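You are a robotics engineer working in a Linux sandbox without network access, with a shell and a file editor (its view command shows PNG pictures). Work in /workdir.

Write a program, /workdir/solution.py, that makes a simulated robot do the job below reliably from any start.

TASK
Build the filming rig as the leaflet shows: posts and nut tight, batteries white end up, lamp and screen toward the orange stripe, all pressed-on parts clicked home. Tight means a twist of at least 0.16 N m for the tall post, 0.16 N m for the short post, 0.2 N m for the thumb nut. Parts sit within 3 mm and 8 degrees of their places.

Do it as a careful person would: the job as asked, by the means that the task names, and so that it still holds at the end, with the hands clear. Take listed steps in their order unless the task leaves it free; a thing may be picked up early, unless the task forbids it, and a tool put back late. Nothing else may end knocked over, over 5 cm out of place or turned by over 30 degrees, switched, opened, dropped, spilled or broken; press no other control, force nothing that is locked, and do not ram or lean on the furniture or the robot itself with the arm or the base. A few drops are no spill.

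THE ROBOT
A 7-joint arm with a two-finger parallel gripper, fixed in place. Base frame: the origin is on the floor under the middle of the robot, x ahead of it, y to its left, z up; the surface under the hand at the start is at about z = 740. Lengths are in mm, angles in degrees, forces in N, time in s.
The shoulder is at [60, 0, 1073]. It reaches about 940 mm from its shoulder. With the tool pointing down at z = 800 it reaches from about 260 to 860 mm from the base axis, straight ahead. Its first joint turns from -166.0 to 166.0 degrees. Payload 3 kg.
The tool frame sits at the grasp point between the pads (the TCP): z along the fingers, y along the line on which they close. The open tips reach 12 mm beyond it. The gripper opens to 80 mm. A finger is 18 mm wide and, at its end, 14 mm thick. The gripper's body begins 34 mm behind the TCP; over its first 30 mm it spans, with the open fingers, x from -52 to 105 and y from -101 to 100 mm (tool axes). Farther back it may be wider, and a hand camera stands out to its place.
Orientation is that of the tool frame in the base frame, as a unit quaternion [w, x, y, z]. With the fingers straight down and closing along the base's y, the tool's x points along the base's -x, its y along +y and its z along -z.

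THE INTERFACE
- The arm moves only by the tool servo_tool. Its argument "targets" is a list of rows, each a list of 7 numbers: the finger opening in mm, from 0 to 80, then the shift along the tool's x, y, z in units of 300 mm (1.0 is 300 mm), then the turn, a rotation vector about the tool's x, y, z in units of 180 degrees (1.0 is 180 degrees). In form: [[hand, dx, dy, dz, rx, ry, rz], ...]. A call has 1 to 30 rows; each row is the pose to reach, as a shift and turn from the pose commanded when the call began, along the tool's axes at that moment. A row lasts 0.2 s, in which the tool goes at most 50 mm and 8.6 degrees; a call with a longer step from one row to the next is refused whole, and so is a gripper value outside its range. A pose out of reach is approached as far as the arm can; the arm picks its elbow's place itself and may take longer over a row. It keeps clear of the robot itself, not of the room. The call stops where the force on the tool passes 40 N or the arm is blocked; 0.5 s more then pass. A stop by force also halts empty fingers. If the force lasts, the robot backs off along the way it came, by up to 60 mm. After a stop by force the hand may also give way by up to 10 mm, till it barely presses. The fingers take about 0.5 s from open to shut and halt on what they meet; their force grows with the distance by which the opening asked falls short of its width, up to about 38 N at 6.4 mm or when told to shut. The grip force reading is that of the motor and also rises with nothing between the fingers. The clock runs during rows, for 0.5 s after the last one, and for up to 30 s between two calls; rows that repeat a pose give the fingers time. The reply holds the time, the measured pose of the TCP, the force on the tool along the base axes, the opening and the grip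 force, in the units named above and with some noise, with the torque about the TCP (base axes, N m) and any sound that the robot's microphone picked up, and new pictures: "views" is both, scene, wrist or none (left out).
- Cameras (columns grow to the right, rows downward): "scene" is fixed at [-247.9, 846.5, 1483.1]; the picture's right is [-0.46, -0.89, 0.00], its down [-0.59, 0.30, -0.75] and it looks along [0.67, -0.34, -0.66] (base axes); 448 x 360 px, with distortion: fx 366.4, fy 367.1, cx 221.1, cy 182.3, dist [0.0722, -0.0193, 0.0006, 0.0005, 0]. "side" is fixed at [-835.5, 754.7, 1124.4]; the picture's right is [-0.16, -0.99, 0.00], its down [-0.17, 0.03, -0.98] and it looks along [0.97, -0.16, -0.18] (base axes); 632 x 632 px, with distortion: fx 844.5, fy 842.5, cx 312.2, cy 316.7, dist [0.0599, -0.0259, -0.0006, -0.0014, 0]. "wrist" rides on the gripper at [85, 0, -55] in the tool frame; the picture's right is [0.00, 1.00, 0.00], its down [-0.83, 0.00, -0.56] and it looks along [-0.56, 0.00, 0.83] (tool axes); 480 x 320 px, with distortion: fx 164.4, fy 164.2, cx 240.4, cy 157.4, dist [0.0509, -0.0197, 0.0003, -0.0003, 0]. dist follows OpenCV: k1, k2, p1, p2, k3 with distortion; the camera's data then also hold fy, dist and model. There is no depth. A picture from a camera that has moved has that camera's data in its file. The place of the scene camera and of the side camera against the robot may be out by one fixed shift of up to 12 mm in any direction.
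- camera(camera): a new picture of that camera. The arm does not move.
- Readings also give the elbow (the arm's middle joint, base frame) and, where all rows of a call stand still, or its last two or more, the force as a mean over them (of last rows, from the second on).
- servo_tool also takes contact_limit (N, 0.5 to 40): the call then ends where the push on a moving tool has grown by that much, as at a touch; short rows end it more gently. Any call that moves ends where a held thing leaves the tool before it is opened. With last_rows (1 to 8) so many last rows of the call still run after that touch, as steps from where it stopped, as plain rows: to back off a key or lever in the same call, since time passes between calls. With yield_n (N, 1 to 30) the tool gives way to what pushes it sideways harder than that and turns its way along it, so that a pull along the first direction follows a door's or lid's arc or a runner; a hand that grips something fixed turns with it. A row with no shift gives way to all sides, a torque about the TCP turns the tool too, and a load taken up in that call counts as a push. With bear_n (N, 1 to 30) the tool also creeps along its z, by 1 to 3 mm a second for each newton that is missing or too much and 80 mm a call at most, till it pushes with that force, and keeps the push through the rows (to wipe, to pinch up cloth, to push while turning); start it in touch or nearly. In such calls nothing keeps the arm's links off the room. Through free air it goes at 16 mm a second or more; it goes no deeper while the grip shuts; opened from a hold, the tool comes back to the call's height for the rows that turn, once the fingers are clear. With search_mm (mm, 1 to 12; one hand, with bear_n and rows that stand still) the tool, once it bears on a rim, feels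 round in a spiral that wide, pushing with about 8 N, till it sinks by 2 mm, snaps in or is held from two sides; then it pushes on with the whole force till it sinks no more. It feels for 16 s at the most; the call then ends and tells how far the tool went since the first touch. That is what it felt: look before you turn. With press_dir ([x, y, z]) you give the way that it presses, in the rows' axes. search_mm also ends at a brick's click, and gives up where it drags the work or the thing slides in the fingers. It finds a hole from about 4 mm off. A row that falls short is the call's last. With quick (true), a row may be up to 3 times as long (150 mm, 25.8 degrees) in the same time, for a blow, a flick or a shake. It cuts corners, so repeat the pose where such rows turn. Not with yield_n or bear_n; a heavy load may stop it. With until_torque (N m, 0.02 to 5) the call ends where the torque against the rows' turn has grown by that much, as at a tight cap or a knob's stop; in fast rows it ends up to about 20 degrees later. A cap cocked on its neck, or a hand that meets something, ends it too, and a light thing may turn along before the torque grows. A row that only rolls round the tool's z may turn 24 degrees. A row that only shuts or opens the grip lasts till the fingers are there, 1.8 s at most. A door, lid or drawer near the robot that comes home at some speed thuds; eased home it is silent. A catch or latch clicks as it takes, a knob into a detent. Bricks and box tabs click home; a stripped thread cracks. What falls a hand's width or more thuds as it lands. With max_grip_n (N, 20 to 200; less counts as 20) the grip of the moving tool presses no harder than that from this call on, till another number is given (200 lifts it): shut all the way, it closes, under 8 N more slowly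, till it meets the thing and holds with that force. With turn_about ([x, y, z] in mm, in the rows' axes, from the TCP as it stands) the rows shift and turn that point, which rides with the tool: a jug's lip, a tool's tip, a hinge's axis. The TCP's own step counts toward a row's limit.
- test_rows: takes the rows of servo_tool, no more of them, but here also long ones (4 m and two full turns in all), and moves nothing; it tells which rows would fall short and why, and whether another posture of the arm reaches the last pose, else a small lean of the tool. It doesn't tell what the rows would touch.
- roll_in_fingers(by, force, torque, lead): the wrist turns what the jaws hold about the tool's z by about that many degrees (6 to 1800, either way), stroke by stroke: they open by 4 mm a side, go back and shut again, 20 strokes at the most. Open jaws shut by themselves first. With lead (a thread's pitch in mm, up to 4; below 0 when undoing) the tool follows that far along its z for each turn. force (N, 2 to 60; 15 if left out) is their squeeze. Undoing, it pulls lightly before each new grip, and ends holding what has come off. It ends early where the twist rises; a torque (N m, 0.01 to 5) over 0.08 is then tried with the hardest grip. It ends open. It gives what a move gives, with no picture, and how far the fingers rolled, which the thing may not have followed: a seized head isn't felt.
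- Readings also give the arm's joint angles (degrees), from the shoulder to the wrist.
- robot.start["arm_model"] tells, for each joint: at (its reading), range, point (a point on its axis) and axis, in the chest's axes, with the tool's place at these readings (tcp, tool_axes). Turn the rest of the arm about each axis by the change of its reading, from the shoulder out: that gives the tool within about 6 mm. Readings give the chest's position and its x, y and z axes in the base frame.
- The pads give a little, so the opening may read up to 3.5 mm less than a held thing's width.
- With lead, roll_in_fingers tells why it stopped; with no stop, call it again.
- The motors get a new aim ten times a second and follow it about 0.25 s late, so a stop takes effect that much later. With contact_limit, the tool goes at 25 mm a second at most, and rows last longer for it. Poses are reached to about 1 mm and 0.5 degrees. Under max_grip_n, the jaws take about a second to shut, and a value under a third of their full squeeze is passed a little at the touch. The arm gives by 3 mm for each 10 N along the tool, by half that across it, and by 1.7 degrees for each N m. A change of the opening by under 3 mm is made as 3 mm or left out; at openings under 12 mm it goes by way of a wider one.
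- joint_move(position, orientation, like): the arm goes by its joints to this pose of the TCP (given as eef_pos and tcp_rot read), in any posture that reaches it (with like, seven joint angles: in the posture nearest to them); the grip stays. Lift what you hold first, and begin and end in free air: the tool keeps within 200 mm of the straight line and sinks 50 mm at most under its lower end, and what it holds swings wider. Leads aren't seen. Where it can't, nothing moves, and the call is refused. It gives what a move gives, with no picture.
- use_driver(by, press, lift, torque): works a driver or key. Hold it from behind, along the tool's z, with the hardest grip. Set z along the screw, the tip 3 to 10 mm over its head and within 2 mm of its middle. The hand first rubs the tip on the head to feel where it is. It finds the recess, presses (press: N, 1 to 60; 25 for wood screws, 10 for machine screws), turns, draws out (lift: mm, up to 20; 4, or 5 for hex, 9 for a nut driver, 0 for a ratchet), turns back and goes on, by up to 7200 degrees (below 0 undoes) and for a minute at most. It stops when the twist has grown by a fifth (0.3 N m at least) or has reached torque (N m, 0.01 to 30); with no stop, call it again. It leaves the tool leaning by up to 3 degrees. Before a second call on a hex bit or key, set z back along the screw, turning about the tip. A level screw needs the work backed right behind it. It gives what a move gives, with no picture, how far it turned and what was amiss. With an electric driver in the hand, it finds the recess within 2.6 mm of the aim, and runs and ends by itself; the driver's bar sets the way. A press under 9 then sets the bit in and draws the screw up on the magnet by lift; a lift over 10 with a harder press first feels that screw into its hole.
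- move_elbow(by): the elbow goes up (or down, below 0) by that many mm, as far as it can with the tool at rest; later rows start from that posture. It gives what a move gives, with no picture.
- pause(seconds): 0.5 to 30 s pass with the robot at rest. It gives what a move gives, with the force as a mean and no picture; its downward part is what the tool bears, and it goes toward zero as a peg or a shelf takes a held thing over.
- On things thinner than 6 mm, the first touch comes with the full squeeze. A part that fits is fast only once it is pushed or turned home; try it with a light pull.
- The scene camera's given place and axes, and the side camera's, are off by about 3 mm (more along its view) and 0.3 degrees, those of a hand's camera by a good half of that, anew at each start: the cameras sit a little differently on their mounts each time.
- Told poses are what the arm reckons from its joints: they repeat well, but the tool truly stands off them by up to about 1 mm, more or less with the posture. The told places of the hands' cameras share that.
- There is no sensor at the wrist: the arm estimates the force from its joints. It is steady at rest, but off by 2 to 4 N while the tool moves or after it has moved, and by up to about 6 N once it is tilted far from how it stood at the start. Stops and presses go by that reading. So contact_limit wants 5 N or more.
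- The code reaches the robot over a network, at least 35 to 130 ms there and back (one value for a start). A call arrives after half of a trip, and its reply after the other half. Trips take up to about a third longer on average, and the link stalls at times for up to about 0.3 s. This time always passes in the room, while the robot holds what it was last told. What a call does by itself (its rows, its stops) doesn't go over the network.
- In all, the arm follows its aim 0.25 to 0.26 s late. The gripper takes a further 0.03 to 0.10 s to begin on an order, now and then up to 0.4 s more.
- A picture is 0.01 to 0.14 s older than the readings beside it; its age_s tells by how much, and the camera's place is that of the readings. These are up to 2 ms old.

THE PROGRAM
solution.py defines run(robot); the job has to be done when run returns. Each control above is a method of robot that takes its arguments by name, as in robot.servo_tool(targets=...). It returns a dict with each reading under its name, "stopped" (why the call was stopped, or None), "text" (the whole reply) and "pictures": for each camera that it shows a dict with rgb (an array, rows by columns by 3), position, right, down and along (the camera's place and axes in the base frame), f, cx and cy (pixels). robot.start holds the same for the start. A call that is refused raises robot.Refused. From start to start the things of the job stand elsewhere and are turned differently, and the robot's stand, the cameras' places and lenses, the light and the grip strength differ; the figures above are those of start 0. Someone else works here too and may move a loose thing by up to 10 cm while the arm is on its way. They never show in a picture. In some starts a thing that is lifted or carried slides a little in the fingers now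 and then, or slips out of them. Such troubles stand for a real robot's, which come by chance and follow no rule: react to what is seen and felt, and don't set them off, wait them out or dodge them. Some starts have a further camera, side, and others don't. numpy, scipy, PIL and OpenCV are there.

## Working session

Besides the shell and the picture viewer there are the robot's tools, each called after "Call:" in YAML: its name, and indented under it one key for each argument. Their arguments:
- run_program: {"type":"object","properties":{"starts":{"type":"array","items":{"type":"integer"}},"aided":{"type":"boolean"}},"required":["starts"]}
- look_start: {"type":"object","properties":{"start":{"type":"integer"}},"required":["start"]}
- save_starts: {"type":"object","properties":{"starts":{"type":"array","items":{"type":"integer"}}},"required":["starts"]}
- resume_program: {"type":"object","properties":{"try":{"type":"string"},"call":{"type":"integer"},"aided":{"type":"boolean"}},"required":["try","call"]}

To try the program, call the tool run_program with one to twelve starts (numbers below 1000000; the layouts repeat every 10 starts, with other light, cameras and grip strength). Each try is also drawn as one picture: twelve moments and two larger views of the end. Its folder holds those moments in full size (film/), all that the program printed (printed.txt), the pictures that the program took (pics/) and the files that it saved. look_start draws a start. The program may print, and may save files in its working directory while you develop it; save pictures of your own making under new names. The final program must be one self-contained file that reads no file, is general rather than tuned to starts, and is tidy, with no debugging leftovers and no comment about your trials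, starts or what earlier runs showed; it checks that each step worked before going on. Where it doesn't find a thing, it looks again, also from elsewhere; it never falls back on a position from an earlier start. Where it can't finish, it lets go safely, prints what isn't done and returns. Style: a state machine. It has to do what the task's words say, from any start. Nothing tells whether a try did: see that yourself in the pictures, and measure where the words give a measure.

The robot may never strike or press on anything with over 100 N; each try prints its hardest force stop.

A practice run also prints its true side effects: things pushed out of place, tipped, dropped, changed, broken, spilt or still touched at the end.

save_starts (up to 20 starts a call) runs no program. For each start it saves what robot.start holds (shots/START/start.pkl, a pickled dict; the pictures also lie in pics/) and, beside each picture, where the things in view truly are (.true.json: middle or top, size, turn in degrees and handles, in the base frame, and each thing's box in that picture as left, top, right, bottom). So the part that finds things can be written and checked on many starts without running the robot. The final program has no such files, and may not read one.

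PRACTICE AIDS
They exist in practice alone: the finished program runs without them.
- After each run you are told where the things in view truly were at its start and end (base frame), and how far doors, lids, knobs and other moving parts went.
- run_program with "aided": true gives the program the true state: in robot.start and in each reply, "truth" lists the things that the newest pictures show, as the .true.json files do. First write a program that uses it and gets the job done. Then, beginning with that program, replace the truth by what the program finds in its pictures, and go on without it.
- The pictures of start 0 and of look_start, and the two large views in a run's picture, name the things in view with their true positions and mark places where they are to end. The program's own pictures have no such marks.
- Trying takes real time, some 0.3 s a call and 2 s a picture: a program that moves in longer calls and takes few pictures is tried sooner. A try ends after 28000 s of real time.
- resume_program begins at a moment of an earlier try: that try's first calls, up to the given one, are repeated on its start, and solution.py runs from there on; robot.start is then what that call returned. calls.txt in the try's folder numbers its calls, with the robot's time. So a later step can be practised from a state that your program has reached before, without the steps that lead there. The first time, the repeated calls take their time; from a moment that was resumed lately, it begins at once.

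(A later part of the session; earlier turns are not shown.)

```bash
cd /workdir; cat src/c_vision.py src/d_search.py
```

```text
# ---------------------------------------------------------------- fitting shapes to pictures

UNMOVED = (0, 0, 0, 0, 0, 0)
TABLE_HEIGHT = 740.0

# For each colour: its hue, its saturation, its brightness against the table's, and how far any grey passes for it.
COLOURS = {"dark": (None, None, (-1, 0.62), 0.45), "grey": (None, (0.03, 1), (0.62, 1.55), 0.3),
           "white": (None, (-1, 0.08), (0.7, 9), 0.3), "steel": (None, None, (0.6, 9), 0.3),
           "paper": (None, (-1, 0.1), (0.55, 9), 0.6), "red": ((-30, 9), (0.42, 2), None, 0),
           "orange": ((12, 30), (0.45, 2), (0.55, 9), 0), "wood": ((5, 31), (0.22, 0.64), (-1, 1.25), 0),
           "amber": ((27, 38), (0.5, 2), None, 0), "gold": ((37, 68), (0.28, 2), None, 0),
           "green": ((100, 148), (0.3, 2), None, 0), "teal": ((150, 198), (0.3, 2), None, 0)}


def within(values, span, softness):
    """How far each value lies in the span, from 0 to 1."""
    if span is None:
        return 1.0
    return np.clip(np.minimum(values - span[0], span[1] - values) / softness + 0.5, 0, 1)


def slants(runs):
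    """Which of eight directions each run in a picture is nearest to."""
    return np.rint(np.arctan2(runs[:, 1], runs[:, 0]) * 8 / np.pi).astype(int) % 8


def gripper_shape(opening):
    half = opening / 2
    fingers = [box(width, sorted((side * (half + inner), side * (half + outer))), height)
               for side in (1, -1) for width, inner, outer, height in ((22, -2, 16, (-10, 14)), (24, 3, 26, (-36, -10)))]
    return Shape(*fingers, box(42, 206, (-110, -33)), spacing=200)


def quaternion_matrix(wxyz):
    return Rotation.from_quat(np.roll(wxyz, -1)).as_matrix()


def tool_pose(reading):
    return pose(reading["eef_pos"], quaternion_matrix(reading["tcp_rot"]))


class View:
    """A picture with its camera. mount corrects the camera's told place; tint is the table's hue and saturation."""

    def __init__(self, reading, mount, tint=None, camera="wrist"):
        picture = reading["pictures"][camera]
        axes = np.array([picture["right"], picture["down"], picture["along"]], float).T
        self.told = pose(picture["position"], Rotation.from_matrix(axes).as_matrix())
        self.mount = mount
        self.tool = tool_pose(reading)
        self.lens = np.array([[picture["f"], 0, picture["cx"]], [0, picture.get("fy", picture["f"]), picture["cy"]],
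                              [0, 0, 1]])
        self.distortion = np.array(picture.get("dist", np.zeros(5)), float)
        self.light = cv2.GaussianBlur((np.asarray(picture["rgb"], np.float32) / 255) ** 2, (0, 0), 0.7)
        self.height, self.width = self.light.shape[:2]
        self.blockers = [(gripper_shape(reading["width"]), self.tool)]
        self.tint = tint or self._main_tint()
        self.known = self.known_edges = None

    def _main_tint(self):
        hue, saturation, _ = cv2.split(cv2.cvtColor(np.sqrt(self.light), cv2.COLOR_RGB2HSV))
        counts, steps = np.histogram(hue, 36, (0, 360), weights=saturation * (saturation > 0.25))
        chosen = (np.abs(wrap(hue - steps[counts.argmax()] - 5)) < 15) & (saturation > 0.25)
        return float(np.median(hue[chosen])), float(np.median(saturation[chosen]))

    @cached_property
    def colours(self):
        """For the table and for each colour, how well each pixel fits it."""
        hue, saturation, value = cv2.split(cv2.cvtColor(np.sqrt(self.light), cv2.COLOR_RGB2HSV))
        tinted = within(wrap(hue - self.tint[0]), (-20, 20), 10)
        table = tinted * within(saturation / self.tint[1], (0.7, 9), 0.25)
        value /= np.median(value[table > 0.5]) if (table > 0.5).sum() > 500 else 0.6
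        table *= within(value, (0.45, 9), 0.15)
        grey = np.maximum(within(saturation, (-1, 0.24), 0.1), tinted) * (1 - table)
        fits = {"table": table, "any": 1 - table}
        for name, (hues, saturations, values, leniency) in COLOURS.items():
            fit = within(saturation, saturations, 0.06) * within(value, values, 0.2)
            fits[name] = fit * within(wrap(hue - 120) + 120, hues, 6) if hues else grey * np.maximum(fit, leniency)
        return {name: fit.astype(np.float16) for name, fit in fits.items()}

    @cached_property
    def ridges(self):
        """For each of eight directions, how clear an edge of that direction runs near each pixel."""
        grey = np.sqrt(self.light) * 255
        gradient = np.stack([cv2.Sobel(grey, -1, *order) / 8 for order in ((1, 0), (0, 1))], axis=-1)
        slopes = [np.linalg.norm(gradient @ np.float32(direction(22.5 * k)[:2]), axis=2) for k in range(8)]
        clarities = [np.clip((slopes[k - 4] - 1.7 * slopes[k] - 1.5) / 5, 0, 1) for k in range(8)]
        return np.array([cv2.GaussianBlur(cv2.dilate(clarity, np.ones((3, 3))), (0, 0), 1) for clarity in clarities])

    @cached_property
    def open_pixels(self):
        """1 where the gripper does not hide the room."""
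        columns, rows = np.meshgrid(np.arange(1.5, self.width, 4), np.arange(1.5, self.height, 4))
        (shape, place), = self.blockers
        rays = self.rays(np.c_[columns.ravel(), rows.ravel()]) @ place[:3, :3]
        free = np.isinf(shape.hits(apply(inverse(place), self.camera[:3, 3]), rays).min(1))
        return cv2.resize(free.reshape(rows.shape).astype(np.float32), (self.width, self.height)).astype(np.float16)

    @property
    def camera(self):
        return self.told @ self.mount

    def pixels(self, seen):
        """The pixels of points given in the camera's frame."""
        x, y = np.clip(seen[:, :2] / np.maximum(seen[:, 2:], 1), -2, 2).T
        k1, k2, p1, p2, k3 = self.distortion
        r = x * x + y * y
        scale = 1 + r * (k1 + r * (k2 + r * k3))
        bent = np.c_[x * scale + 2 * p1 * x * y + p2 * (r + 2 * x * x), y * scale + p1 * (r + 2 * y * y) + 2 * p2 * x * y]
        return bent * np.diag(self.lens)[:2] + self.lens[:2, 2]

    def project(self, points, blockers=(), border=5):
        """The pixels of points in the base frame, and which of them are in sight."""
        camera = self.camera
        seen = apply(inverse(camera), points)
        pixels = self.pixels(seen)
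        visible = (seen[:, 2] > 20) & (np.hypot(seen[:, 0], seen[:, 1]) < 1.7 * seen[:, 2])
        visible &= np.all((pixels > border) & (pixels < (self.width - 1 - border, self.height - 1 - border)), axis=1)
        visible[visible] = self.at(self.open_pixels, pixels[visible]) > 0.8
        for shape, place in blockers:
            toward = apply(place, shape.middle) - camera[:3, 3]
            aside = np.linalg.norm(np.cross(unit(points - camera[:3, 3]), toward), axis=1)
            doubtful = visible & (aside < shape.radius)
            if doubtful.any():
                back = inverse(place)
                visible[doubtful] = ~shape.hides(apply(back, camera[:3, 3]), apply(back, points[doubtful]))
        return pixels, visible

    def cover(self, things):
        """1 at the pixels that these things take up."""
        mask = np.zeros((self.height, self.width), np.uint8)
        for shape, place in things:
            seen = apply(inverse(self.camera) @ place, shape.cloud)
            if (seen[:, 2] > 20).sum() > 2:
                cv2.fillConvexPoly(mask, cv2.convexHull(self.pixels(seen[seen[:, 2] > 20]).astype(np.int32)), 1)
        return mask

    def knowing(self, things):
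        """The same view, in which what these things account for is no evidence of anything else."""
        known = np.array([60 * self.cover(thing for thing in things if thing[0] is SHAPES["leaflet"])] * 8)
        for shape, place, others in each_with_others(things, ()):
            points, tangents, clear = shape.outline(apply(inverse(place), self.camera[:3, 3]))
            clear &= self.project(apply(place, points), others)[1]
            ends = [self.pixels(apply(inverse(self.camera) @ place, (points + side * tangents)[clear])) for side in (-4, 4)]
            for slant, image in enumerate(known):
                alike = np.abs(wrap(slants(ends[1] - ends[0]) - slant, 8)) <= 1
                cv2.polylines(image, np.rint(np.stack(ends, 1)[alike]).astype(np.int32), False, 90, 2)
        view = copy.copy(self)
        view.known, view.known_edges = self.cover(things), known
        return view

    def novelty(self, pixels, runs):
        """How much edges at these pixels and along these runs tell of things that are not known."""
        if self.known is None:
            return 1.0
        return 1 - self.known_edges[slants(runs), *np.rint(pixels).astype(int).T[::-1]] / 100

    def isolation(self, shape, place):
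        """The share of the pixels just round a thing that show the table or known things."""
        inner, outer = (cv2.dilate(self.cover([(shape, place)]), np.ones((size, size))) for size in (5, 13))
        ring = (outer > inner) & (self.open_pixels > 0.8)
        return float(np.maximum(self.colours["table"], self.known)[ring].mean(dtype=float)) if ring.any() else 1.0

    def table_share(self, points):
        """How much the picture looks like bare table toward each point."""
        pixels, visible = self.project(points)
        return visible * self.at(self.colours["table"], pixels * visible[:, None])

    def rays(self, pixels):
        flat = cv2.undistortPoints(np.asarray(pixels, float).reshape(-1, 1, 2), self.lens, self.distortion)
        return unit(np.c_[flat.reshape(-1, 2), np.ones(len(flat))] @ self.camera[:3, :3].T)

    @staticmethod
    def at(image, pixels):
        return image[(pixels[:, 1] + 0.5).astype(int), (pixels[:, 0] + 0.5).astype(int)].astype(np.float32)

    def sample(self, image, pixels, method=cv2.INTER_LINEAR):
        """The image's values at a two-dimensional array of pixels."""
        pixels = pixels.astype(np.float32)
        return cv2.remap(image, pixels[..., 0], pixels[..., 1], method, borderMode=cv2.BORDER_REPLICATE)

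    def likeness(self, shape, lie, spots):
        """How well the picture shows the edges and the colours of a shape with the pose lie, shifted to each spot."""
        eye, random = apply(inverse(lie), self.camera[:3, 3] - spots.mean(0)), np.random.default_rng(0)

        def pixels_of(points):
            pixels = self.pixels(apply(inverse(self.camera), np.concatenate(apply(lie, points) + spots[:, None])))
            return np.clip(pixels, 0, (self.width - 1, self.height - 1))

        points, tangents, clear = shape.outline(eye)
        chosen = random.permutation(np.flatnonzero(clear))[:40]
        starts, ends = pixels_of(points[chosen]), pixels_of(points[chosen] + tangents[chosen])
        edges = self.ridges[slants(ends - starts), *np.rint(starts).astype(int).T[::-1]] * self.novelty(starts, ends - starts)
        points, colours = shape.faces
        clear = ~shape.hides(eye, points, 0.05)
        fits = [self.at(self.colours[colour], pixels_of(random.permutation(points[clear & (colours == colour)])[:10]))
                for colour in set(colours[clear])]
        return edges.reshape(len(spots), -1).mean(1), np.mean([fit.reshape(len(spots), -1).mean(1) for fit in fits], axis=0)

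    def match_edges(self, shape, place, reach, blockers=()):
        """Looks, up to reach pixels to each side, for the picture's edge at each visible edge point.

        Gives the points, how the edge moves with each (pixels per mm), the offsets found and their weights.
        """
        camera = self.camera
        points, tangents, clear = shape.outline(apply(inverse(place), camera[:3, 3]))
        points, tangents = apply(place, points[clear]), tangents[clear] @ place[:3, :3].T
        pixels, visible = self.project(points, blockers)
        if visible.sum() < 3:
            return np.zeros((0, 3)), np.zeros((0, 3)), np.zeros(0), np.zeros((0, 2))
        points, tangents, pixels = points[visible], tangents[visible], pixels[visible]
        back = inverse(camera)
        slopes = np.stack([self.pixels(apply(back, points + 0.1 * axis)) - pixels for axis in (X, Y, Z)], 2) * 10
        along = np.einsum("nij,nj->ni", slopes, tangents)
        density = np.clip(np.linalg.norm(along, axis=1) * shape.spacing / 2, 0, 1)
        along = unit(along)
        across = along[:, ::-1] * (-1, 1)
        steps = np.arange(-reach - 1, reach + 1.01, 0.5)
        line = pixels[:, None] + across[:, None] * steps[:, None]
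        profile = np.mean([self.sample(self.light, line + along[:, None] * k, cv2.INTER_CUBIC) for k in (-1, 0, 1)], 0)
        slope = np.linalg.norm(profile[:, 2:] - profile[:, :-2], axis=2)
        contrast = np.linalg.norm(np.sqrt(np.abs(profile[:, 2:])) - np.sqrt(np.abs(profile[:, :-2])), axis=2) * 255
        peaks = (slope[:, 1:-1] >= slope[:, :-2]) & (slope[:, 1:-1] > slope[:, 2:])
        merit = peaks * np.sqrt(contrast[:, 1:-1]) * np.exp(-(steps[2:-2] / reach) ** 2)
        rows, best = np.arange(len(points)), merit.argmax(1) + 1
        before, top, after = (slope[rows, best + k] for k in (-1, 0, 1))
        offsets = steps[best + 1] + 0.25 * np.clip((before - after) / np.minimum(before - 2 * top + after, -1e-9), -1, 1)
        strength = (merit.max(1) > 0) * np.clip((contrast[rows, best] - 4) / 10, 0, 1) * self.novelty(pixels, along)
        return points, np.einsum("ni,nij->nj", across, slopes), offsets, np.c_[strength * density, density]


def twist_slopes(points, slopes, frame):
    """How far the edges move for a small shift and turn of their points in frame."""
    slopes, points = slopes @ frame[:3, :3], apply(inverse(frame), points)
    return np.c_[slopes, np.radians(np.cross(points, slopes))]


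def robust_solve(slopes, offsets, weights, freedom, start, scale):
    """Least squares that ignores outliers, with a prior of width freedom about -start."""
    prior = np.diag(1 / np.maximum(freedom, 1e-5) ** 2)
    step = np.zeros(len(freedom))
    for round_ in range(6):
        trusted = weights / (1 + ((offsets - slopes @ step) / (scale * (3 if round_ == 0 else 1))) ** 2)
        normal = slopes.T @ (slopes * trusted[:, None]) + prior
        step = np.linalg.solve(normal, slopes.T @ (trusted * offsets) - prior @ start)
    return step


@dataclass
class Fit:
    motion: np.ndarray  # takes the assumed places to the fitted ones
    support: float  # the share of the visible edges that the pictures confirm
    seen: float  # how many edge points were in sight
    colour: float  # how well the faces show their colours

    @property
    def evidence(self):
        return self.support * self.colour * min(self.seen / 15, 1)


def each_with_others(things, blockers):
    return [(shape, place, [*blockers, *things[:k], *things[k + 1:]]) for k, (shape, place) in enumerate(things)]


def fit_things(things, views, frame, freedom, blockers=(), reaches=(5, 3, 2, 1.5)):
    """Moves things, a list of (shape, place), as one body until their edges lie on those of the pictures.

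    freedom is how far they may be off in the shifts and turns of frame.
    """
    total, freedom = np.zeros(6), np.array(freedom, float)
    for reach in reaches:
        moved = frame @ twist(total)
        standing = [(shape, moved @ inverse(frame) @ place) for shape, place in things]
        matches = [view.match_edges(shape, place, reach, others)
                   for view in views for shape, place, others in each_with_others(standing, blockers)]
        points, slopes, offsets, weights = (np.concatenate(column) for column in zip(*matches))
        if not weights[:, 1].any():
            return Fit(np.eye(4), 0, 0, 0)
        slopes = twist_slopes(points, slopes, pose(moved[:3, 3], frame[:3, :3]))
        step = robust_solve(slopes, offsets, weights[:, 0], freedom, total, 0.3 * reach)
        total += step
    confirmed, seen = weights[np.abs(offsets - slopes @ step) < 0.8, 0].sum(), weights[:, 1].sum()
    return Fit(frame @ twist(total) @ inverse(frame), confirmed / seen, seen, colour_match(standing, views, blockers))


def best_fit(things, views, frame, freedom, blockers, starts, reaches=(3, 2, 1.5)):
    """The best of the fits that begin at these shifts and turns of frame."""
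    fits = []
    for start in starts:
        motion = frame @ twist(np.array(start, float)) @ inverse(frame)
        fit = fit_things([(shape, motion @ place) for shape, place in things], views, motion @ frame, freedom, blockers, reaches)
        fits.append(replace(fit, motion=fit.motion @ motion))
    return max(fits, key=lambda fit: fit.evidence)


def colour_match(things, views, blockers=(), colour=None):
    """How well the pictures show the things' own colours, or the given one, on their faces; from 0 to 1."""
    found = {}
    for view, (shape, place, others) in itertools.product(views, each_with_others(things, blockers)):
        points, colours = shape.faces
        pixels, visible = view.project(apply(place, points), others)
        visible[visible] = ~shape.hides(apply(inverse(place), view.camera[:3, 3]), points[visible], 0.05)
        for own in set(colours[visible]) - {"any"}:
            found.setdefault(own, []).extend(view.at(view.colours[colour or own], pixels[visible & (colours == own)]))
    weights = np.sqrt([len(fits) for fits in found.values()])
    return float(np.average([np.mean(fits) for fits in found.values()], weights=weights)) if found else 0.0


def calibrate(views, things, blockers=()):
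    """Finds the camera's true mount and the table's height along with the places of things that stand on it.

    things is a list of (shape, place). The views get the mount; it is returned with the new places.
    """
    freedom = np.r_[3, 3, 3, 0.25, 0.25, 0.25, 10, np.tile((10, 10, 10), len(things))]
    total, told = np.zeros(len(freedom)), views[0].mount
    for reach in (5, 4, 3, 2, 1.5, 1.5, None):
        mount = told @ twist(total[:6])
        places = [shifted(upright(*place[:3, 3], yaw) @ pose(rotation=place[:3, :3]), (x, y, total[6]))
                  for (_, place), (x, y, yaw) in zip(things, total[7:].reshape(-1, 3))]
        for view in views:
            view.mount = mount
        if reach is None:
            return mount, places
        rows, standing = [], [(shape, place) for (shape, _), place in zip(things, places)]
        for view, (k, (shape, place, others)) in itertools.product(views, enumerate(each_with_others(standing, blockers))):
            points, slopes, offsets, weights = view.match_edges(shape, place, reach, others)
            own, row = twist_slopes(points, slopes, pose(place[:3, 3])), np.zeros((len(points), len(freedom)))
            row[:, :6], row[:, 6] = -twist_slopes(points, slopes, view.camera), own[:, 2]
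            row[:, 7 + 3 * k:10 + 3 * k] = own[:, (0, 1, 5)]
            rows.append((row, offsets, weights[:, 0]))
        total += robust_solve(*(np.concatenate(column) for column in zip(*rows)), freedom, total, 0.3 * reach)


# ---------------------------------------------------------------- searching the table


class Volume:
    """The colours that several pictures show, on average, at the cells of a grid above a part of the table.

    The pixels of known things count as showing no colour.
    """
    STEPS, LAYERS = np.array([4.0, 4.0, 6.0]), 18

    def __init__(self, views, known, low, high, table, wanted):
        self.origin = np.array([low[0], low[1], table])
        self.size = tuple((np.subtract(high, low)[:2] // self.STEPS[:2] + 1).astype(int))
        self.floor = self.origin + np.indices((*self.size, 1)).reshape(3, -1).T * self.STEPS
        self.wanted = wanted(self.floor)
        columns = np.flatnonzero(self.wanted)
        names = list(views[0].colours)
        means = np.zeros((len(names), self.LAYERS, len(self.floor)), np.float16)
        covers = [view.cover(known) for view in views]
        for layer in range(self.LAYERS):
            cells = self.floor[columns] + Z * (2 + layer * self.STEPS[2])
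            sums, weights = np.zeros((len(names), len(cells))), np.full(len(cells), 0.1)
            for view, cover in zip(views, covers):
                pixels, visible = view.project(cells, border=1)
                pixels = pixels[visible]
                weight = np.minimum(250 / np.linalg.norm(cells[visible] - view.camera[:3, 3], axis=1), 1) ** 2
                new = 1 - view.at(cover, pixels)
                sums[:, visible] += np.array([view.at(view.colours[name], pixels) for name in names]) * weight * new
                weights[visible] += weight * (0.3 + 0.7 * new)
            means[:, layer, columns] = sums / weights
        self.colours = dict(zip(names, means.reshape(len(names), self.LAYERS, *self.size)))

    def _add(self, scores, colour, patterns, weight):
        """Adds, for each pattern of offsets and each cell of the floor, the mean of a colour at those offsets."""
        cells = np.rint((patterns - 2 * Z) / self.STEPS).astype(int)
        margin = np.abs(cells[..., :2]).max()
        padded = np.pad(np.float32(self.colours[colour]), ((0, 0), (margin, margin), (margin, margin)))
        padded *= weight / patterns.shape[1]
        for score, offsets in zip(scores, cells + (margin, margin, 0)):
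            for x, y, layer in offsets:
                score += padded[np.clip(layer, 0, self.LAYERS - 1), x:x + self.size[0], y:y + self.size[1]]

    def likely_places(self, shape, rest, yaws):
        """The places on the table where the shape's colours best fill its edges and end at them, best first."""
        rows, colours = shape.edges
        point, outward = rows[:, 0], rows[:, 2] + rows[:, 3]
        inner = apply(rest, point - np.minimum(2.5, shape.halves.min(0)) * outward)
        outer = apply(rest, point + 6 * outward)
        usable = (outer[:, 2] < self.STEPS[2] * (self.LAYERS - 1)) & np.any(rows[:, 2] != rows[:, 3], axis=1)
        shares = {colour: count ** 0.5 for colour, count in Counter(colours[usable]).items() if colour != "any"}
        scores = np.zeros((len(yaws), *self.size), np.float32)
        for (colour, share), (side, sign) in itertools.product(shares.items(), ((inner, 1), (outer, -0.8))):
            chosen = np.random.default_rng(0).permutation(side[usable & (colours == colour)])[:70]
            patterns = np.array([chosen @ turn(Z, yaw).T for yaw in yaws])
            self._add(scores, colour, patterns, sign * share / sum(shares.values()))
        scores[:, ~self.wanted.reshape(self.size)] = -1
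        while scores.max() > 0.03:
            k, x, y = np.unravel_index(scores.argmax(), scores.shape)
            yield upright(*(self.origin + (x, y, 0) * self.STEPS), yaws[k]) @ rest
            alike = np.abs(wrap(np.array(yaws) - yaws[k])) < 50
            scores[alike, max(x - 6, 0):x + 7, max(y - 6, 0):y + 7] = -1


def likely_lies(shape, lies, spots, views):
    """The places at which the pictures show most of the shape's edges, best first.

    Each of the lies is tried with the middle of the shape's body over each of the spots.
    """
    lies = [shifted(lie, -apply(lie, shape.middles[0]) * (1, 1, 0)) for lie in lies]
    edges, colours = np.mean([[view.likeness(shape, lie, spots) for lie in lies] for view in views], axis=0).transpose(1, 0, 2)
    scores = edges * colours
    while scores.max() > 0:
        k, spot = np.unravel_index(scores.argmax(), scores.shape)
        yield shifted(lies[k], spots[spot])
        alike = [np.trace(lie[:3, :3].T @ lies[k][:3, :3]) > 2.6 for lie in lies]
        scores[np.ix_(alike, np.linalg.norm(spots - spots[spot], axis=1) < 15)] = 0
```

```bash
cd /workdir; cat dev/hooks.py dev/sum.py dev/gym.py dev/det.py dev/turn.py dev/ed.py; ls runs | tail -40
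```

```text
# development hooks: logging, truth comparison, state snapshots
import pickle,os,sys,time,glob
NAMES={'rig plate':'plate','phone cradle':'cradle','smartphone':'phone','lamp filter':'filter','thumb nut':'nut','video lamp':'lamp','battery cover':'cover','top clamp':'clamp','microphone holder':'holder','parts block':'block'}
DEV=dict(truth=[],robot=None,t0=time.time(),last=None)
def ncall(): return DEV['robot']._n-1+DEV.get('offset',0)
def log(*a,quiet=False):
    with open('log.txt','a') as f: print('#%d'%ncall(),*a,file=f)
def saw(reading,view):
    DEV['truth']=reading.get('truth') or []
    pickle.dump(reading,open('v%04d.pkl'%ncall(),'wb'))
def show(P): return '%s yaw %.1f tilt %.1f'%(P[:3,3].round(1),yaw_of(P),tilt_of(P))
def off(name,P):
    key='battery' if 'battery' in name and name!='cover' else name
    c=[t for t in DEV['truth'] if NAMES.get(t['name'],t['name'])==key]
    if not c: return ''
    m=apply(P,SHAPES[name].middle); t=min(c,key=lambda t:np.linalg.norm(m-t['centre']))
    return 'ERR(%.1f %.1f %.1f%s%s)'%(*(m-t['centre']),'' if name in ROUND else ' y%.1f'%wrap(yaw_of(P)-t['yaw'],180),' t%d/%.0f'%(t['tilt'],tilt_of(P)) if t['tilt'] or tilt_of(P)>1 else '')
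def told(fit,place,frame=None):
    F=pose(place[:3,3]) if frame is None else frame; D=inverse(F)@fit.motion@F
    return 's%.2f n%d c%.2f d(%.1f %.1f %.1f|%.1f %.1f %.1f)'%(fit.support,fit.seen,fit.colour,*D[:3,3],*Rotation.from_matrix(D[:3,:3]).as_rotvec(degrees=True))
class Halt(Exception): pass
def halt(): raise Halt()
def snapshot(b,state):
    d=dict(state=state.name,call=ncall())
    for k in ('arm','bench','pilot','finder','planner',''):
        o=getattr(b,k) if k else b
        d[k]={a:v for a,v in vars(o).items() if a not in('arm','bench','pilot','finder','planner','robot','cells','move','reading')}
    d['move']=b.move and {**vars(b.move),'kind':b.move.kind.name,'grip':vars(b.move.grip)}
    d['tint']=b.finder.tint; d['planner']['failed']=[]; d['time']=b.arm.reading['time']; d['pos']=b.arm.reading['eef_pos']
    pickle.dump(d,open('s%04d_%s.pkl'%(ncall(),state.name),'wb'))
def restore(b,f):
    d=pickle.load(open(f,'rb'))
    for k in ('arm','bench','pilot','finder','planner',''): vars(getattr(b,k) if k else b).update(d[k])
    if b.bench.rim is None: b.bench.rim=b.bench.walls
    m=d['move']; b.move=m and Move(**{**m,'kind':Kind[m['kind']],'grip':Grip(**m['grip'])})
    return State[d['state']]
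def entering(b,state):
    snapshot(b,state)
    if state.name in('PLAN','RECOVER','FINISH'): log('==',state.name,b.part,'real %.0fs'%(time.time()-DEV['t0']),'sim %.0f'%b.arm.reading['time'])
    if state.name=='PLAN' and b.part==DEV.get('until'): halt()
def gym(spec):
    rng=np.random.default_rng(int.from_bytes(os.urandom(4),'little')); names=[n for n in STEPS if (n in spec.split(',') if spec[0]>'9' else rng.random()<float(spec))]
    names=[n for n in names if n!='phone' or 'phone' in spec]; log('GYM',names); travel=Pilot.travel
    def dropping(self,goal,opening=None):
        if not self.load or self.load[0] not in names: return travel(self,goal,opening)
        n=self.load[0]; names.remove(n); arm=self.arm; way=self.route(goal,arm.width); way=[p for a,b in zip([arm.aim,*way],way) for p in line(a,b,45,8.3) if distance(a,b)>.5 or not np.allclose(a,b,atol=.01)]
        k=int(rng.integers(0,max(1,min(len(way)-2,10)))); way=(way+way[-1:]*3)[:k+3]; rel=[inverse(arm.aim)@p for p in way]; w=min(arm.width+14,80)
        rows=[[0 if i<k else w,*(r[:3,3]/300).tolist(),*(Rotation.from_matrix(r[:3,:3]).as_rotvec()/np.pi).tolist()] for i,r in enumerate(rel)]
        arm.call('servo_tool',targets=rows); arm.aim=arm.tool; arm.hold(2,w); arm.hold(1,0); log('DROP',n,'row',k,'foot %.0f'%((arm.tool@self.load[1])[2,3]-self.bench.table),'w',arm.width)
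        raise Trouble('dropped on purpose')
    Pilot.travel=dropping
def dev_run(robot,resume=None,until=None,drops=None):
    DEV.update(robot=robot,until=until)
    if drops: gym(drops)
    global print
    import builtins
    def print(*a,**k):
        builtins.print(*a,**k)
        if 'file' not in k: log('PRINT',*a)
    try:
        if resume:
            Finder.__init__=lambda s,a,b,p:vars(s).update(arm=a,bench=b,pilot=p)
            b=Builder(robot); st=restore(b,resume); DEV['offset']=pickle.load(open(resume,'rb'))['call']+1; b.run(st)
        else: Builder(robot).run()
    except Halt: print('halted')
def lie_off(name,e,P,base): return '=> %.2f up(%.2f %.2f %.2f) at(%.0f %.0f %.0f) %s %s'%(e,*P[2,:3],*apply(P,SHAPES[name].middle),base or '',off(name,P))
# summary of the notable lines of runs: python3 dev/sum.py 034
import sys,glob,re
for d in sorted(glob.glob('/workdir/runs/%s_start*'%sys.argv[1])):
    out=[]; last=''; part=''
    try: L=open(d+'/log.txt').read().split('\n')
    except OSError: print(d,'no log'); continue
    for i,l in enumerate(L):
        w=l.split(' ')
        if len(w)<2: continue
        k=w[1]
        if k=='MOVE': part=' '.join(w[2:5]).split('(')[0]
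        if k in('PRINT','SLID','LOST','bare') or 'HEARD' in l and 'snap' not in l: out.append(l[:110])
        elif k=='lowered' and last=='lowered': out.append('%s %s again %s'%(w[0],part,' '.join(w[2:])))
        elif k=='pressed' and 'snap' not in l: out.append('%s %s no click %s'%(w[0],part,' '.join(w[2:])))
        elif k=='search' and int(w[0][1:])>45: out.append(l[:100])
        elif k in('refit','CHECK','held'):
            m=re.search(r'ERR\((\S+) (\S+) (-?[\d.]+)',l)
            if m and (max(abs(float(m[1])),abs(float(m[2])))>2.6 or abs(float(m[3]))>2.6): out.append(l[:120])
        last=k
    print('---',d.split('/')[-1],[l for l in L if '==' in l][-1:]); print('\n'.join(out))
# the recoveries of a batch: python3 dev/gym.py 038 [start...]
import sys,glob,re
for d in sorted(glob.glob('/workdir/runs/%s_start*'%sys.argv[1])):
    if sys.argv[2:] and d.split('start')[1] not in sys.argv[2:]: continue
    L=open(d+'/log.txt').read().split('\n'); print('---',d.split('/')[-1],[l for l in L if '==' in l][-1:]); on=False; prev=None
    for l in L:
        w=l.split(' ')
        if len(w)<2: continue
        k=w[1]
        if k=='PRINT' and 'purpose' not in l or k=='DROP':
            on=True
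            if w[1:]!=prev: print(l[:120])
            prev=w[1:]
        elif k=='CHECK': on=False
        elif k=='lie':
            e=sorted(map(float,re.findall(r' (\d\.\d\d)',l.split('=>')[0])))[::-1]; print('  ',w[0],'lie',w[2],'2nd %.2f'%(e+[0,0])[1],l.split('=>')[1].replace('0.00','0').replace('1.00','1').replace('  ',' '))
        elif on and k=='MOVE': print('  ',l.split('{')[0][:70])
        elif k=='SLID' and on: print('  ',l[:80])
# offline survey on recorded runs: python3 dev/det.py 034_start45 ...
exec(open('/workdir/dev/data.py').read())
class R: pass
def survey(d):
    rs=readings('runs/'+d)[:20]; S=pickle.load(open(sorted(glob.glob('runs/%s/s*PLAN.pkl'%d))[0],'rb')); S0=pickle.load(open('runs/%s/s0000_SURVEY.pkl'%d,'rb'))
    rs=[pickle.load(open(f,'rb')) for f in sorted(glob.glob('runs/%s/v*.pkl'%d)) if int(f[-8:-4])<=S['call']]
    T={NAMES.get(t['name'],t['name']):t for r in rs for t in r['truth']}
    b=Bench(S['bench']['shoulder']); vars(b).update(S0['bench']); arm=Arm.__new__(Arm); arm.shoulder=b.shoulder
    F=Finder.__new__(Finder); vars(F).update(S0['finder'],arm=arm,bench=b,pilot=None)
    global log,off
    def off(n,P):
        if n not in T or n=='leaflet': return ''
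        return '' if np.linalg.norm(apply(P,SHAPES[n].middle)[:2]-T[n]['centre'][:2])<7 else 'WRONG'
    def log(*a):
        if a[0]=='search':
            e,rest=a[2].split(':'); rest=list(map(float,rest.split())); print('%s %s#%d%s'%(a[1][:5],e[1:],np.argmax(rest) if rest else -1,a[3]),end=' | ')
    vs=[View(q,np.eye(4),F.tint) for q in rs]; t=time.time(); print(d[-2:],end=' ')
    for v in vs[:10]: b.note(v)
    F.search(('plate','leaflet'),vs[:10]); F.bearing=arm.bearing(b.places['plate'][:3,3])
    for v in vs[10:]: b.note(v)
    F.calibrate(['plate'],vs[16:],vs); F.search(LOOSE,vs); print('%.0fs'%(time.time()-t),flush=True)
for d in sys.argv[1:]: survey(d)
# dry run of the righting planner: python3 dev/turn.py seed names...
__name__='x'; exec(open('/workdir/dev/plan.py').read())
rng=np.random.default_rng(int(sys.argv[1])); arm,b0=setup(20+int(sys.argv[1])%10)
for n in sys.argv[2:] or STEPS:
    for k,rest in enumerate(rests(n)):
      res=[]
      for rep in range(3 if k else 0):
        b=copy.copy(b0); b.places=dict(b0.places); b.bases=dict(b0.bases); pl=Planner(arm,b); pi=Pilot(arm,b)
        o=b.places[n][:3,3].copy()
        for m in STEPS:
            if m==n: break
            b.put(m,b.seat(m),STEPS[m].base)
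        b.forget(n)
        while True:
            P=upright(*(o+rng.normal(0,60,3))[:2],b.table,rng.uniform(0,360))@rest
            if arm.radius(P[:3,3])<800 and b.is_open(P[None,:3,3])[0] and min(b.gaps(SHAPES[n],[P]).values())>3: break
        b.put(n,P); out=[]; t=time.time()
        while not b.stands(n) and len(out)<5:
            m=pl.toward_mounting(n)
            if not m: out.append('FAIL r%.0f'%arm.radius(b.places[n][:3,3])); break
            P=b.places[m.name]; L=lambda T:np.degrees(np.arccos(-T[2,2]))*(1 if T[2,0]<0 else -1)
            out.append('%s%.0f>%.0f'%('' if m.name==n else m.kind.name[0]+':'+m.name[:5]+' ',L(P@m.grasp),L(m.goal@m.grasp))+('t' if m.costs['tilt']>.1 else ''))
            if m.kind is Kind.DRAG: b.move(m.name,m.goal@inverse(P)); continue
            G=m.goal
            if m.kind is Kind.TURN:
                r=max([r for l,r in landings(n)],key=lambda r:r[2,2]*G[2,2]+(0 if n in ROUND else r[2,:2]@G[2,:2])-(abs(r[2,2]-G[2,2]) if n in ROUND else 0))
                R=Rotation.align_vectors([Z],[G[:3,:3]@r[2,:3]])[0].as_matrix()@G[:3,:3] if n not in ROUND else (np.eye(3) if r[2,2]>.9 else turn(Z,angle_of(G[:3,2])+90)@turn(X,90))
                G=shifted(SHAPES[n].laid(R),(*G[:2,3],b.table))
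            b.put(m.name,G,STEPS[n].base if m.kind is Kind.MOUNT else None)
        res.append(' '.join(out)+' %.0fs'%(time.time()-t))
      if k: print(n,rest[2,:3].round().astype(int),' | '.join(res),flush=True)
def sub(p,*pairs):
    p='/workdir/src/'+p; s=open(p).read()
    for a,b in zip(pairs[::2],pairs[1::2]):
        assert a in s,(p,a); s=s.replace(a,b)
    open(p,'w').write(s)
def between(p,a,b,new):
    p='/workdir/src/'+p; s=open(p).read(); i=s.index(a); j=s.index(b,i) if b else len(s); open(p,'w').write(s[:i]+new+s[j:])
027_start1
027_start7
028_start1
029_start1
030_start1
030_start7
031_start1
032_start7
033_start30
033_start31
033_start32
033_start33
034_start40
034_start42
034_start43
034_start44
034_start45
034_start46
034_start48
034_start49
035_start45
036_start48
037_start48
038_start50
038_start51
038_start52
038_start54
038_start55
038_start57
038_start58
038_start59
039_start60
039_start61
039_start62
039_start63
039_start64
039_start65
039_start67
039_start68
039_start69
```

```bash
cd /workdir; export OMP_NUM_THREADS=1 OPENBLAS_NUM_THREADS=1; grep -n "PRINT" runs/039_start65/log.txt | cut -c1-150 | head -20; grep -n "reach" runs/039_start65/calls.txt | cut -c1-300 | head -10; cat dev/data.py dev/plan.py; (timeout 500 python3 dev/det.py 039_start62 039_start65 034_start45 2>&1 | cut -c1-400)
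```

```text
43:#124 PRINT short post, insert: the short post did not go in
50:#136 PRINT short post, insert: the short post did not go in
53:#140 PRINT short post, put_back: the arm was stopped on its way: stopped in row 3: the force on the tool passed its limit at 40 N (the readings are
57:#143 PRINT short post, align: the rig is not where it was
66:#196 PRINT short post, plan: the arm was stopped on its way: out of reach
72:#221 PRINT short post, plan: the arm was stopped on its way: out of reach
75:#222 PRINT Not done: short post, cradle, nut, lamp, holder, left battery, right battery, filter, cover, phone, microphone, windscreen, clamp
import sys,glob,pickle,time,os
for _f in sorted(glob.glob('/workdir/src/[a-z]_*.py')): exec(compile(open(_f).read(),_f,'exec'))
def log(*a,**k): pass
NAMES={'rig plate':'plate','phone cradle':'cradle','smartphone':'phone','lamp filter':'filter','thumb nut':'nut','video lamp':'lamp','battery cover':'cover','top clamp':'clamp','microphone holder':'holder','parts block':'block'}
def readings(d): return [pickle.load(open(f,'rb')) for f in sorted(glob.glob(d+'/v*.pkl'))]
def truths(rs):
    T={}
    for r in rs:
        for t in r['truth']: T[NAMES.get(t['name'],t['name'])]=upright(*t['centre'][:2],740.5,t['yaw'])
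    T['block']=T['filter']; T.pop('battery',0)
    for n,p in IN_BLOCK.items(): T[n]=T['block']@p
    return T
def show(P): return '%s yaw %.1f tilt %.1f'%(P[:3,3].round(1),yaw_of(P),tilt_of(P))
def draw(view,things,s=2):
    im=cv2.resize((np.sqrt(view.light)*255).astype(np.uint8)[:,:,::-1],None,fx=s,fy=s,interpolation=cv2.INTER_CUBIC)
    for sh,P in things:
        p,t,c=sh.outline(apply(inverse(P),view.camera[:3,3])); q,v=view.project(apply(P,p[c]))
        for u in q[v]: im[int((u[1]+.5)*s),int((u[0]+.5)*s)]=(0,255,0)
    return im
# kinematic dry run of the planner on the saved layouts
exec(open('/workdir/dev/data.py').read())
class R: pass
def setup(s):
    st=pickle.load(open('runs/023_start%d/start.pkl'%s,'rb')); r=R(); r.start=st; arm=Arm(r); b=Bench(arm.shoulder)
    M,T=pickle.load(open('dev/cal.pkl','rb'))[s]; sc=View(st,np.eye(4),None,'scene'); b.note(sc)
    for q in readings('runs/023_start%d'%s)[:14]: b.note(View(q,M,sc.tint))
    T=dict(T); T['leaflet']=T['leaflet']@pose((0,-76,0))@LEANING; b.table=T['plate'][2,3]
    for n in LOOSE: b.regain(n,T[n])
    return arm,b
def dry(arm,b,quiet=False):
    pl=Planner(arm,b); pi=Pilot(arm,b); out=[]
    def do(m,t):
        P=b.places[m.name]; tool=P@m.grasp; g=m.goal@m.grasp
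        lean=np.linalg.norm(attitude(tool)[1])
        bad={k:round(v) for k,v in m.costs.items() if v>3.5 and k not in('lean','reach','way')}
        if m.kind is not Kind.MOUNT or lean>1 or bad or m.costs['grip']: out.append('%s %s%s l%.0f%s'%(m.kind.name,m.name,' %.0f'%distance(P,m.goal) if m.kind is not Kind.MOUNT else '',lean,bad or ''))
        if m.kind is Kind.DRAG:
            b.move(m.name,dragged(P,m.grasp[:3,3],m.goal[:3,3]-P[:3,3],pl.handles(m.name)[1])[-1]@inverse(P)); out[-1]+=' yaw %.0f'%wrap(yaw_of(b.places[m.name])-yaw_of(P))
        elif m.kind is Kind.PUSH: b.move(m.name,m.goal@inverse(P))
        if m.kind in(Kind.DRAG,Kind.PUSH): pl.drawn[m.name]=pl.drawn[m.name]@inverse(P)@b.places[m.name]
        else: b.put(m.name,b.seat(m.name) if m.kind is Kind.MOUNT else m.goal,STEPS[m.name].base if m.kind is Kind.MOUNT else None)
    for n in STEPS:
        for k in range(7):
            t=time.time(); m=pl.toward_mounting(n)
            if not m: out.append('FAIL '+n); return out
            do(m,time.time()-t)
            if m.kind is Kind.MOUNT: break
        else: out.append('FAIL loop '+n); return out
        if STEPS[n].joint=='screw':
            try: out.append('arc %.0f'%pl.screwing_arc(n)[1])
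            except Trouble as e: out.append('FAIL '+str(e))
        v=pi.viewpoints(apply(b.places[n],(0,0,.8*SHAPES[n].high[2])),SHAPES[n].radius,2,[n])
        if len(v)<2: out.append('views %s %d'%(n,len(v)))
    while distance(b.places['block'],pl.home('block'))>25:
        m=pl.best(pl.pushes())
        if not m: out.append('FAIL push'); break
        do(m,0)
    out.append('plate moved %.0f'%distance(b.places['plate'],pl.home('plate')))
    return out
if __name__=='__main__':
    for s in map(int,sys.argv[1:]):
        arm,b=setup(s); t=time.time(); print(s,'; '.join(dry(arm,b)),'%.0fs'%(time.time()-t),flush=True)
62 plate .44#0 | leafl .45#0 | block .42#1 | lamp .48#0 | cradl .54#0 | nut .41#0 | short .48#0 | holde .65#0 | cover .53#2 | winds .42#0 | clamp .51#0 | tall  .35#0 | 35s
65 plate .51#0 | leafl .80#1 | block .51#1 | lamp .64#2 | cradl .61#7 | nut .39#0 | short .48#0 | holde .60#0 | cover .74#0 | winds .40#0 | clamp .51#0 | tall  .55#0 | 27s
45 plate .50#0 | leafl .78#0 | block .51#1 | lamp .64#2 | cradl .59#7 | nut .37#0 | short .45#0 | holde .40#0 | cover .72#0 | winds .39#0 | clamp .55#0 | tall  .55#0 | 30s
```

```bash
cd /workdir; sed -n 190,223p runs/039_start65/calls.txt | cut -c1-250; sed -n 58,75p runs/039_start65/log.txt | cut -c1-200; ls runs/039_start65 | head -20
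```

```text
190 513.6 s servo_tool
191 513.7 s camera
192 516.8 s servo_tool
193 516.9 s camera
194 520.1 s servo_tool
195 520.2 s camera
196 525.6 s servo_tool
197 527.9 s servo_tool
198 528.0 s camera
199 530.9 s servo_tool
200 531.0 s camera
201 534.1 s servo_tool
202 534.2 s camera
203 538.5 s servo_tool
204 538.6 s camera
205 545.0 s servo_tool
206 545.1 s camera
207 549.4 s servo_tool
208 549.5 s camera
209 552.6 s servo_tool
210 552.7 s camera
211 555.9 s servo_tool
212 556.0 s camera
213 561.5 s servo_tool
214 561.6 s camera
215 564.7 s servo_tool
216 564.8 s camera
217 567.9 s servo_tool
218 568.0 s camera
219 572.4 s servo_tool
220 572.5 s camera
221 579.1 s servo_tool
222 582.9 s servo_tool
#143 == RECOVER short post real 324s sim 406
#149 == PLAN short post real 328s sim 418
#157 lie short post 2821 (551 376 r135) 0.08 0.00 0.00 0.00 0.25 0.33 0.04 0.10 0.13 0.06 0.02 0.08 0.00 0.00 0.00 => 0.33 up(-0.00 1.00 -0.00) at(597 376 755)  ERR(1.6 1.2 1.8 t91/90)
#165 lie short post 245 (596 376 r40) 0.06 0.02 0.03 0.01 0.18 0.22 0.05 0.06 0.07 0.02 0.02 0.01 => 0.22 up(0.00 1.00 -0.00) at(596 377 755)  ERR(0.9 1.6 1.8 t91/90)
#173 lie short post 2821 (341 376 r135) 0.00 0.00 0.00 0.00 0.00 0.00 0.00 0.00 0.00 0.00 0.00 0.00 => 0.00 up(-0.00 0.00 -1.00) at(465 331 811)  ERR(-130.0 -44.4 57.7 t91/180)
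#179 lie short post 2821 (761 376 r135) 0.00 0.00 0.00 0.00 0.00 0.00 0.00 0.00 0.01 0.02 0.00 0.00 => 0.02 up(-0.00 -0.00 -1.00) at(835 391 789)  ERR(239.8 15.7 36.4 t91/180)
#187 lie short post 2814 (446 193 r135) 0.00 0.00 0.00 0.00 0.00 0.00 0.00 0.00 0.00 0.00 0.00 0.00 => 0.00 up(0.00 1.00 -0.00) at(359 94 755)  ERR(-236.3 -281.3 1.8 t91/90)
#195 lie short post 2821 (656 193 r135) 0.00 0.00 0.00 0.00 0.00 0.00 0.00 0.00 => 0.00 up(0.00 0.00 1.00) at(0 0 24)  ERR(-595.0 -375.0 -729.1 t91/0)
#196 PRINT short post, plan: the arm was stopped on its way: out of reach
#196 == RECOVER short post real 390s sim 526
#196 == PLAN short post real 390s sim 526
#204 lie short post 2821 (596 376 r135) 0.09 0.01 0.09 0.07 0.36 0.22 0.09 0.10 0.11 0.06 0.00 0.06 0.00 0.00 0.00 => 0.36 up(-0.00 1.00 -0.00) at(595 377 755)  ERR(-0.5 2.3 1.8 t91/90)
#212 lie short post 245 (594 377 r40) 0.06 0.07 0.01 0.01 0.14 0.21 0.05 0.05 0.09 0.04 0.02 0.01 => 0.21 up(0.00 1.00 0.00) at(595 376 755)  ERR(-0.4 1.2 1.8 t91/90)
#220 lie short post 2821 (386 376 r135) 0.00 0.00 0.00 0.00 0.00 0.00 0.00 0.00 0.00 0.00 0.00 0.00 => 0.00 up(-0.00 -0.00 1.00) at(451 465 766)  ERR(-143.8 89.6 12.6 t91/0)
#221 PRINT short post, plan: the arm was stopped on its way: out of reach
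#221 == RECOVER short post real 420s sim 579
#221 == FINISH short post real 420s sim 579
#222 PRINT Not done: short post, cradle, nut, lamp, holder, left battery, right battery, filter, cover, phone, microphone, windscreen, clamp
calls.txt
film
film.png
log.txt
pics
printed.txt
s0000_SURVEY.pkl
s0045_APPROACH.pkl
s0045_PLAN.pkl
s0047_GRIP.pkl
s0050_SLIDE.pkl
s0058_APPROACH.pkl
s0058_PLAN.pkl
s0060_GRIP.pkl
s0065_CARRY.pkl
s0067_ALIGN.pkl
s0068_INSERT.pkl
s0074_RELEASE.pkl
s0075_SCREW.pkl
s0099_CHECK.pkl
```

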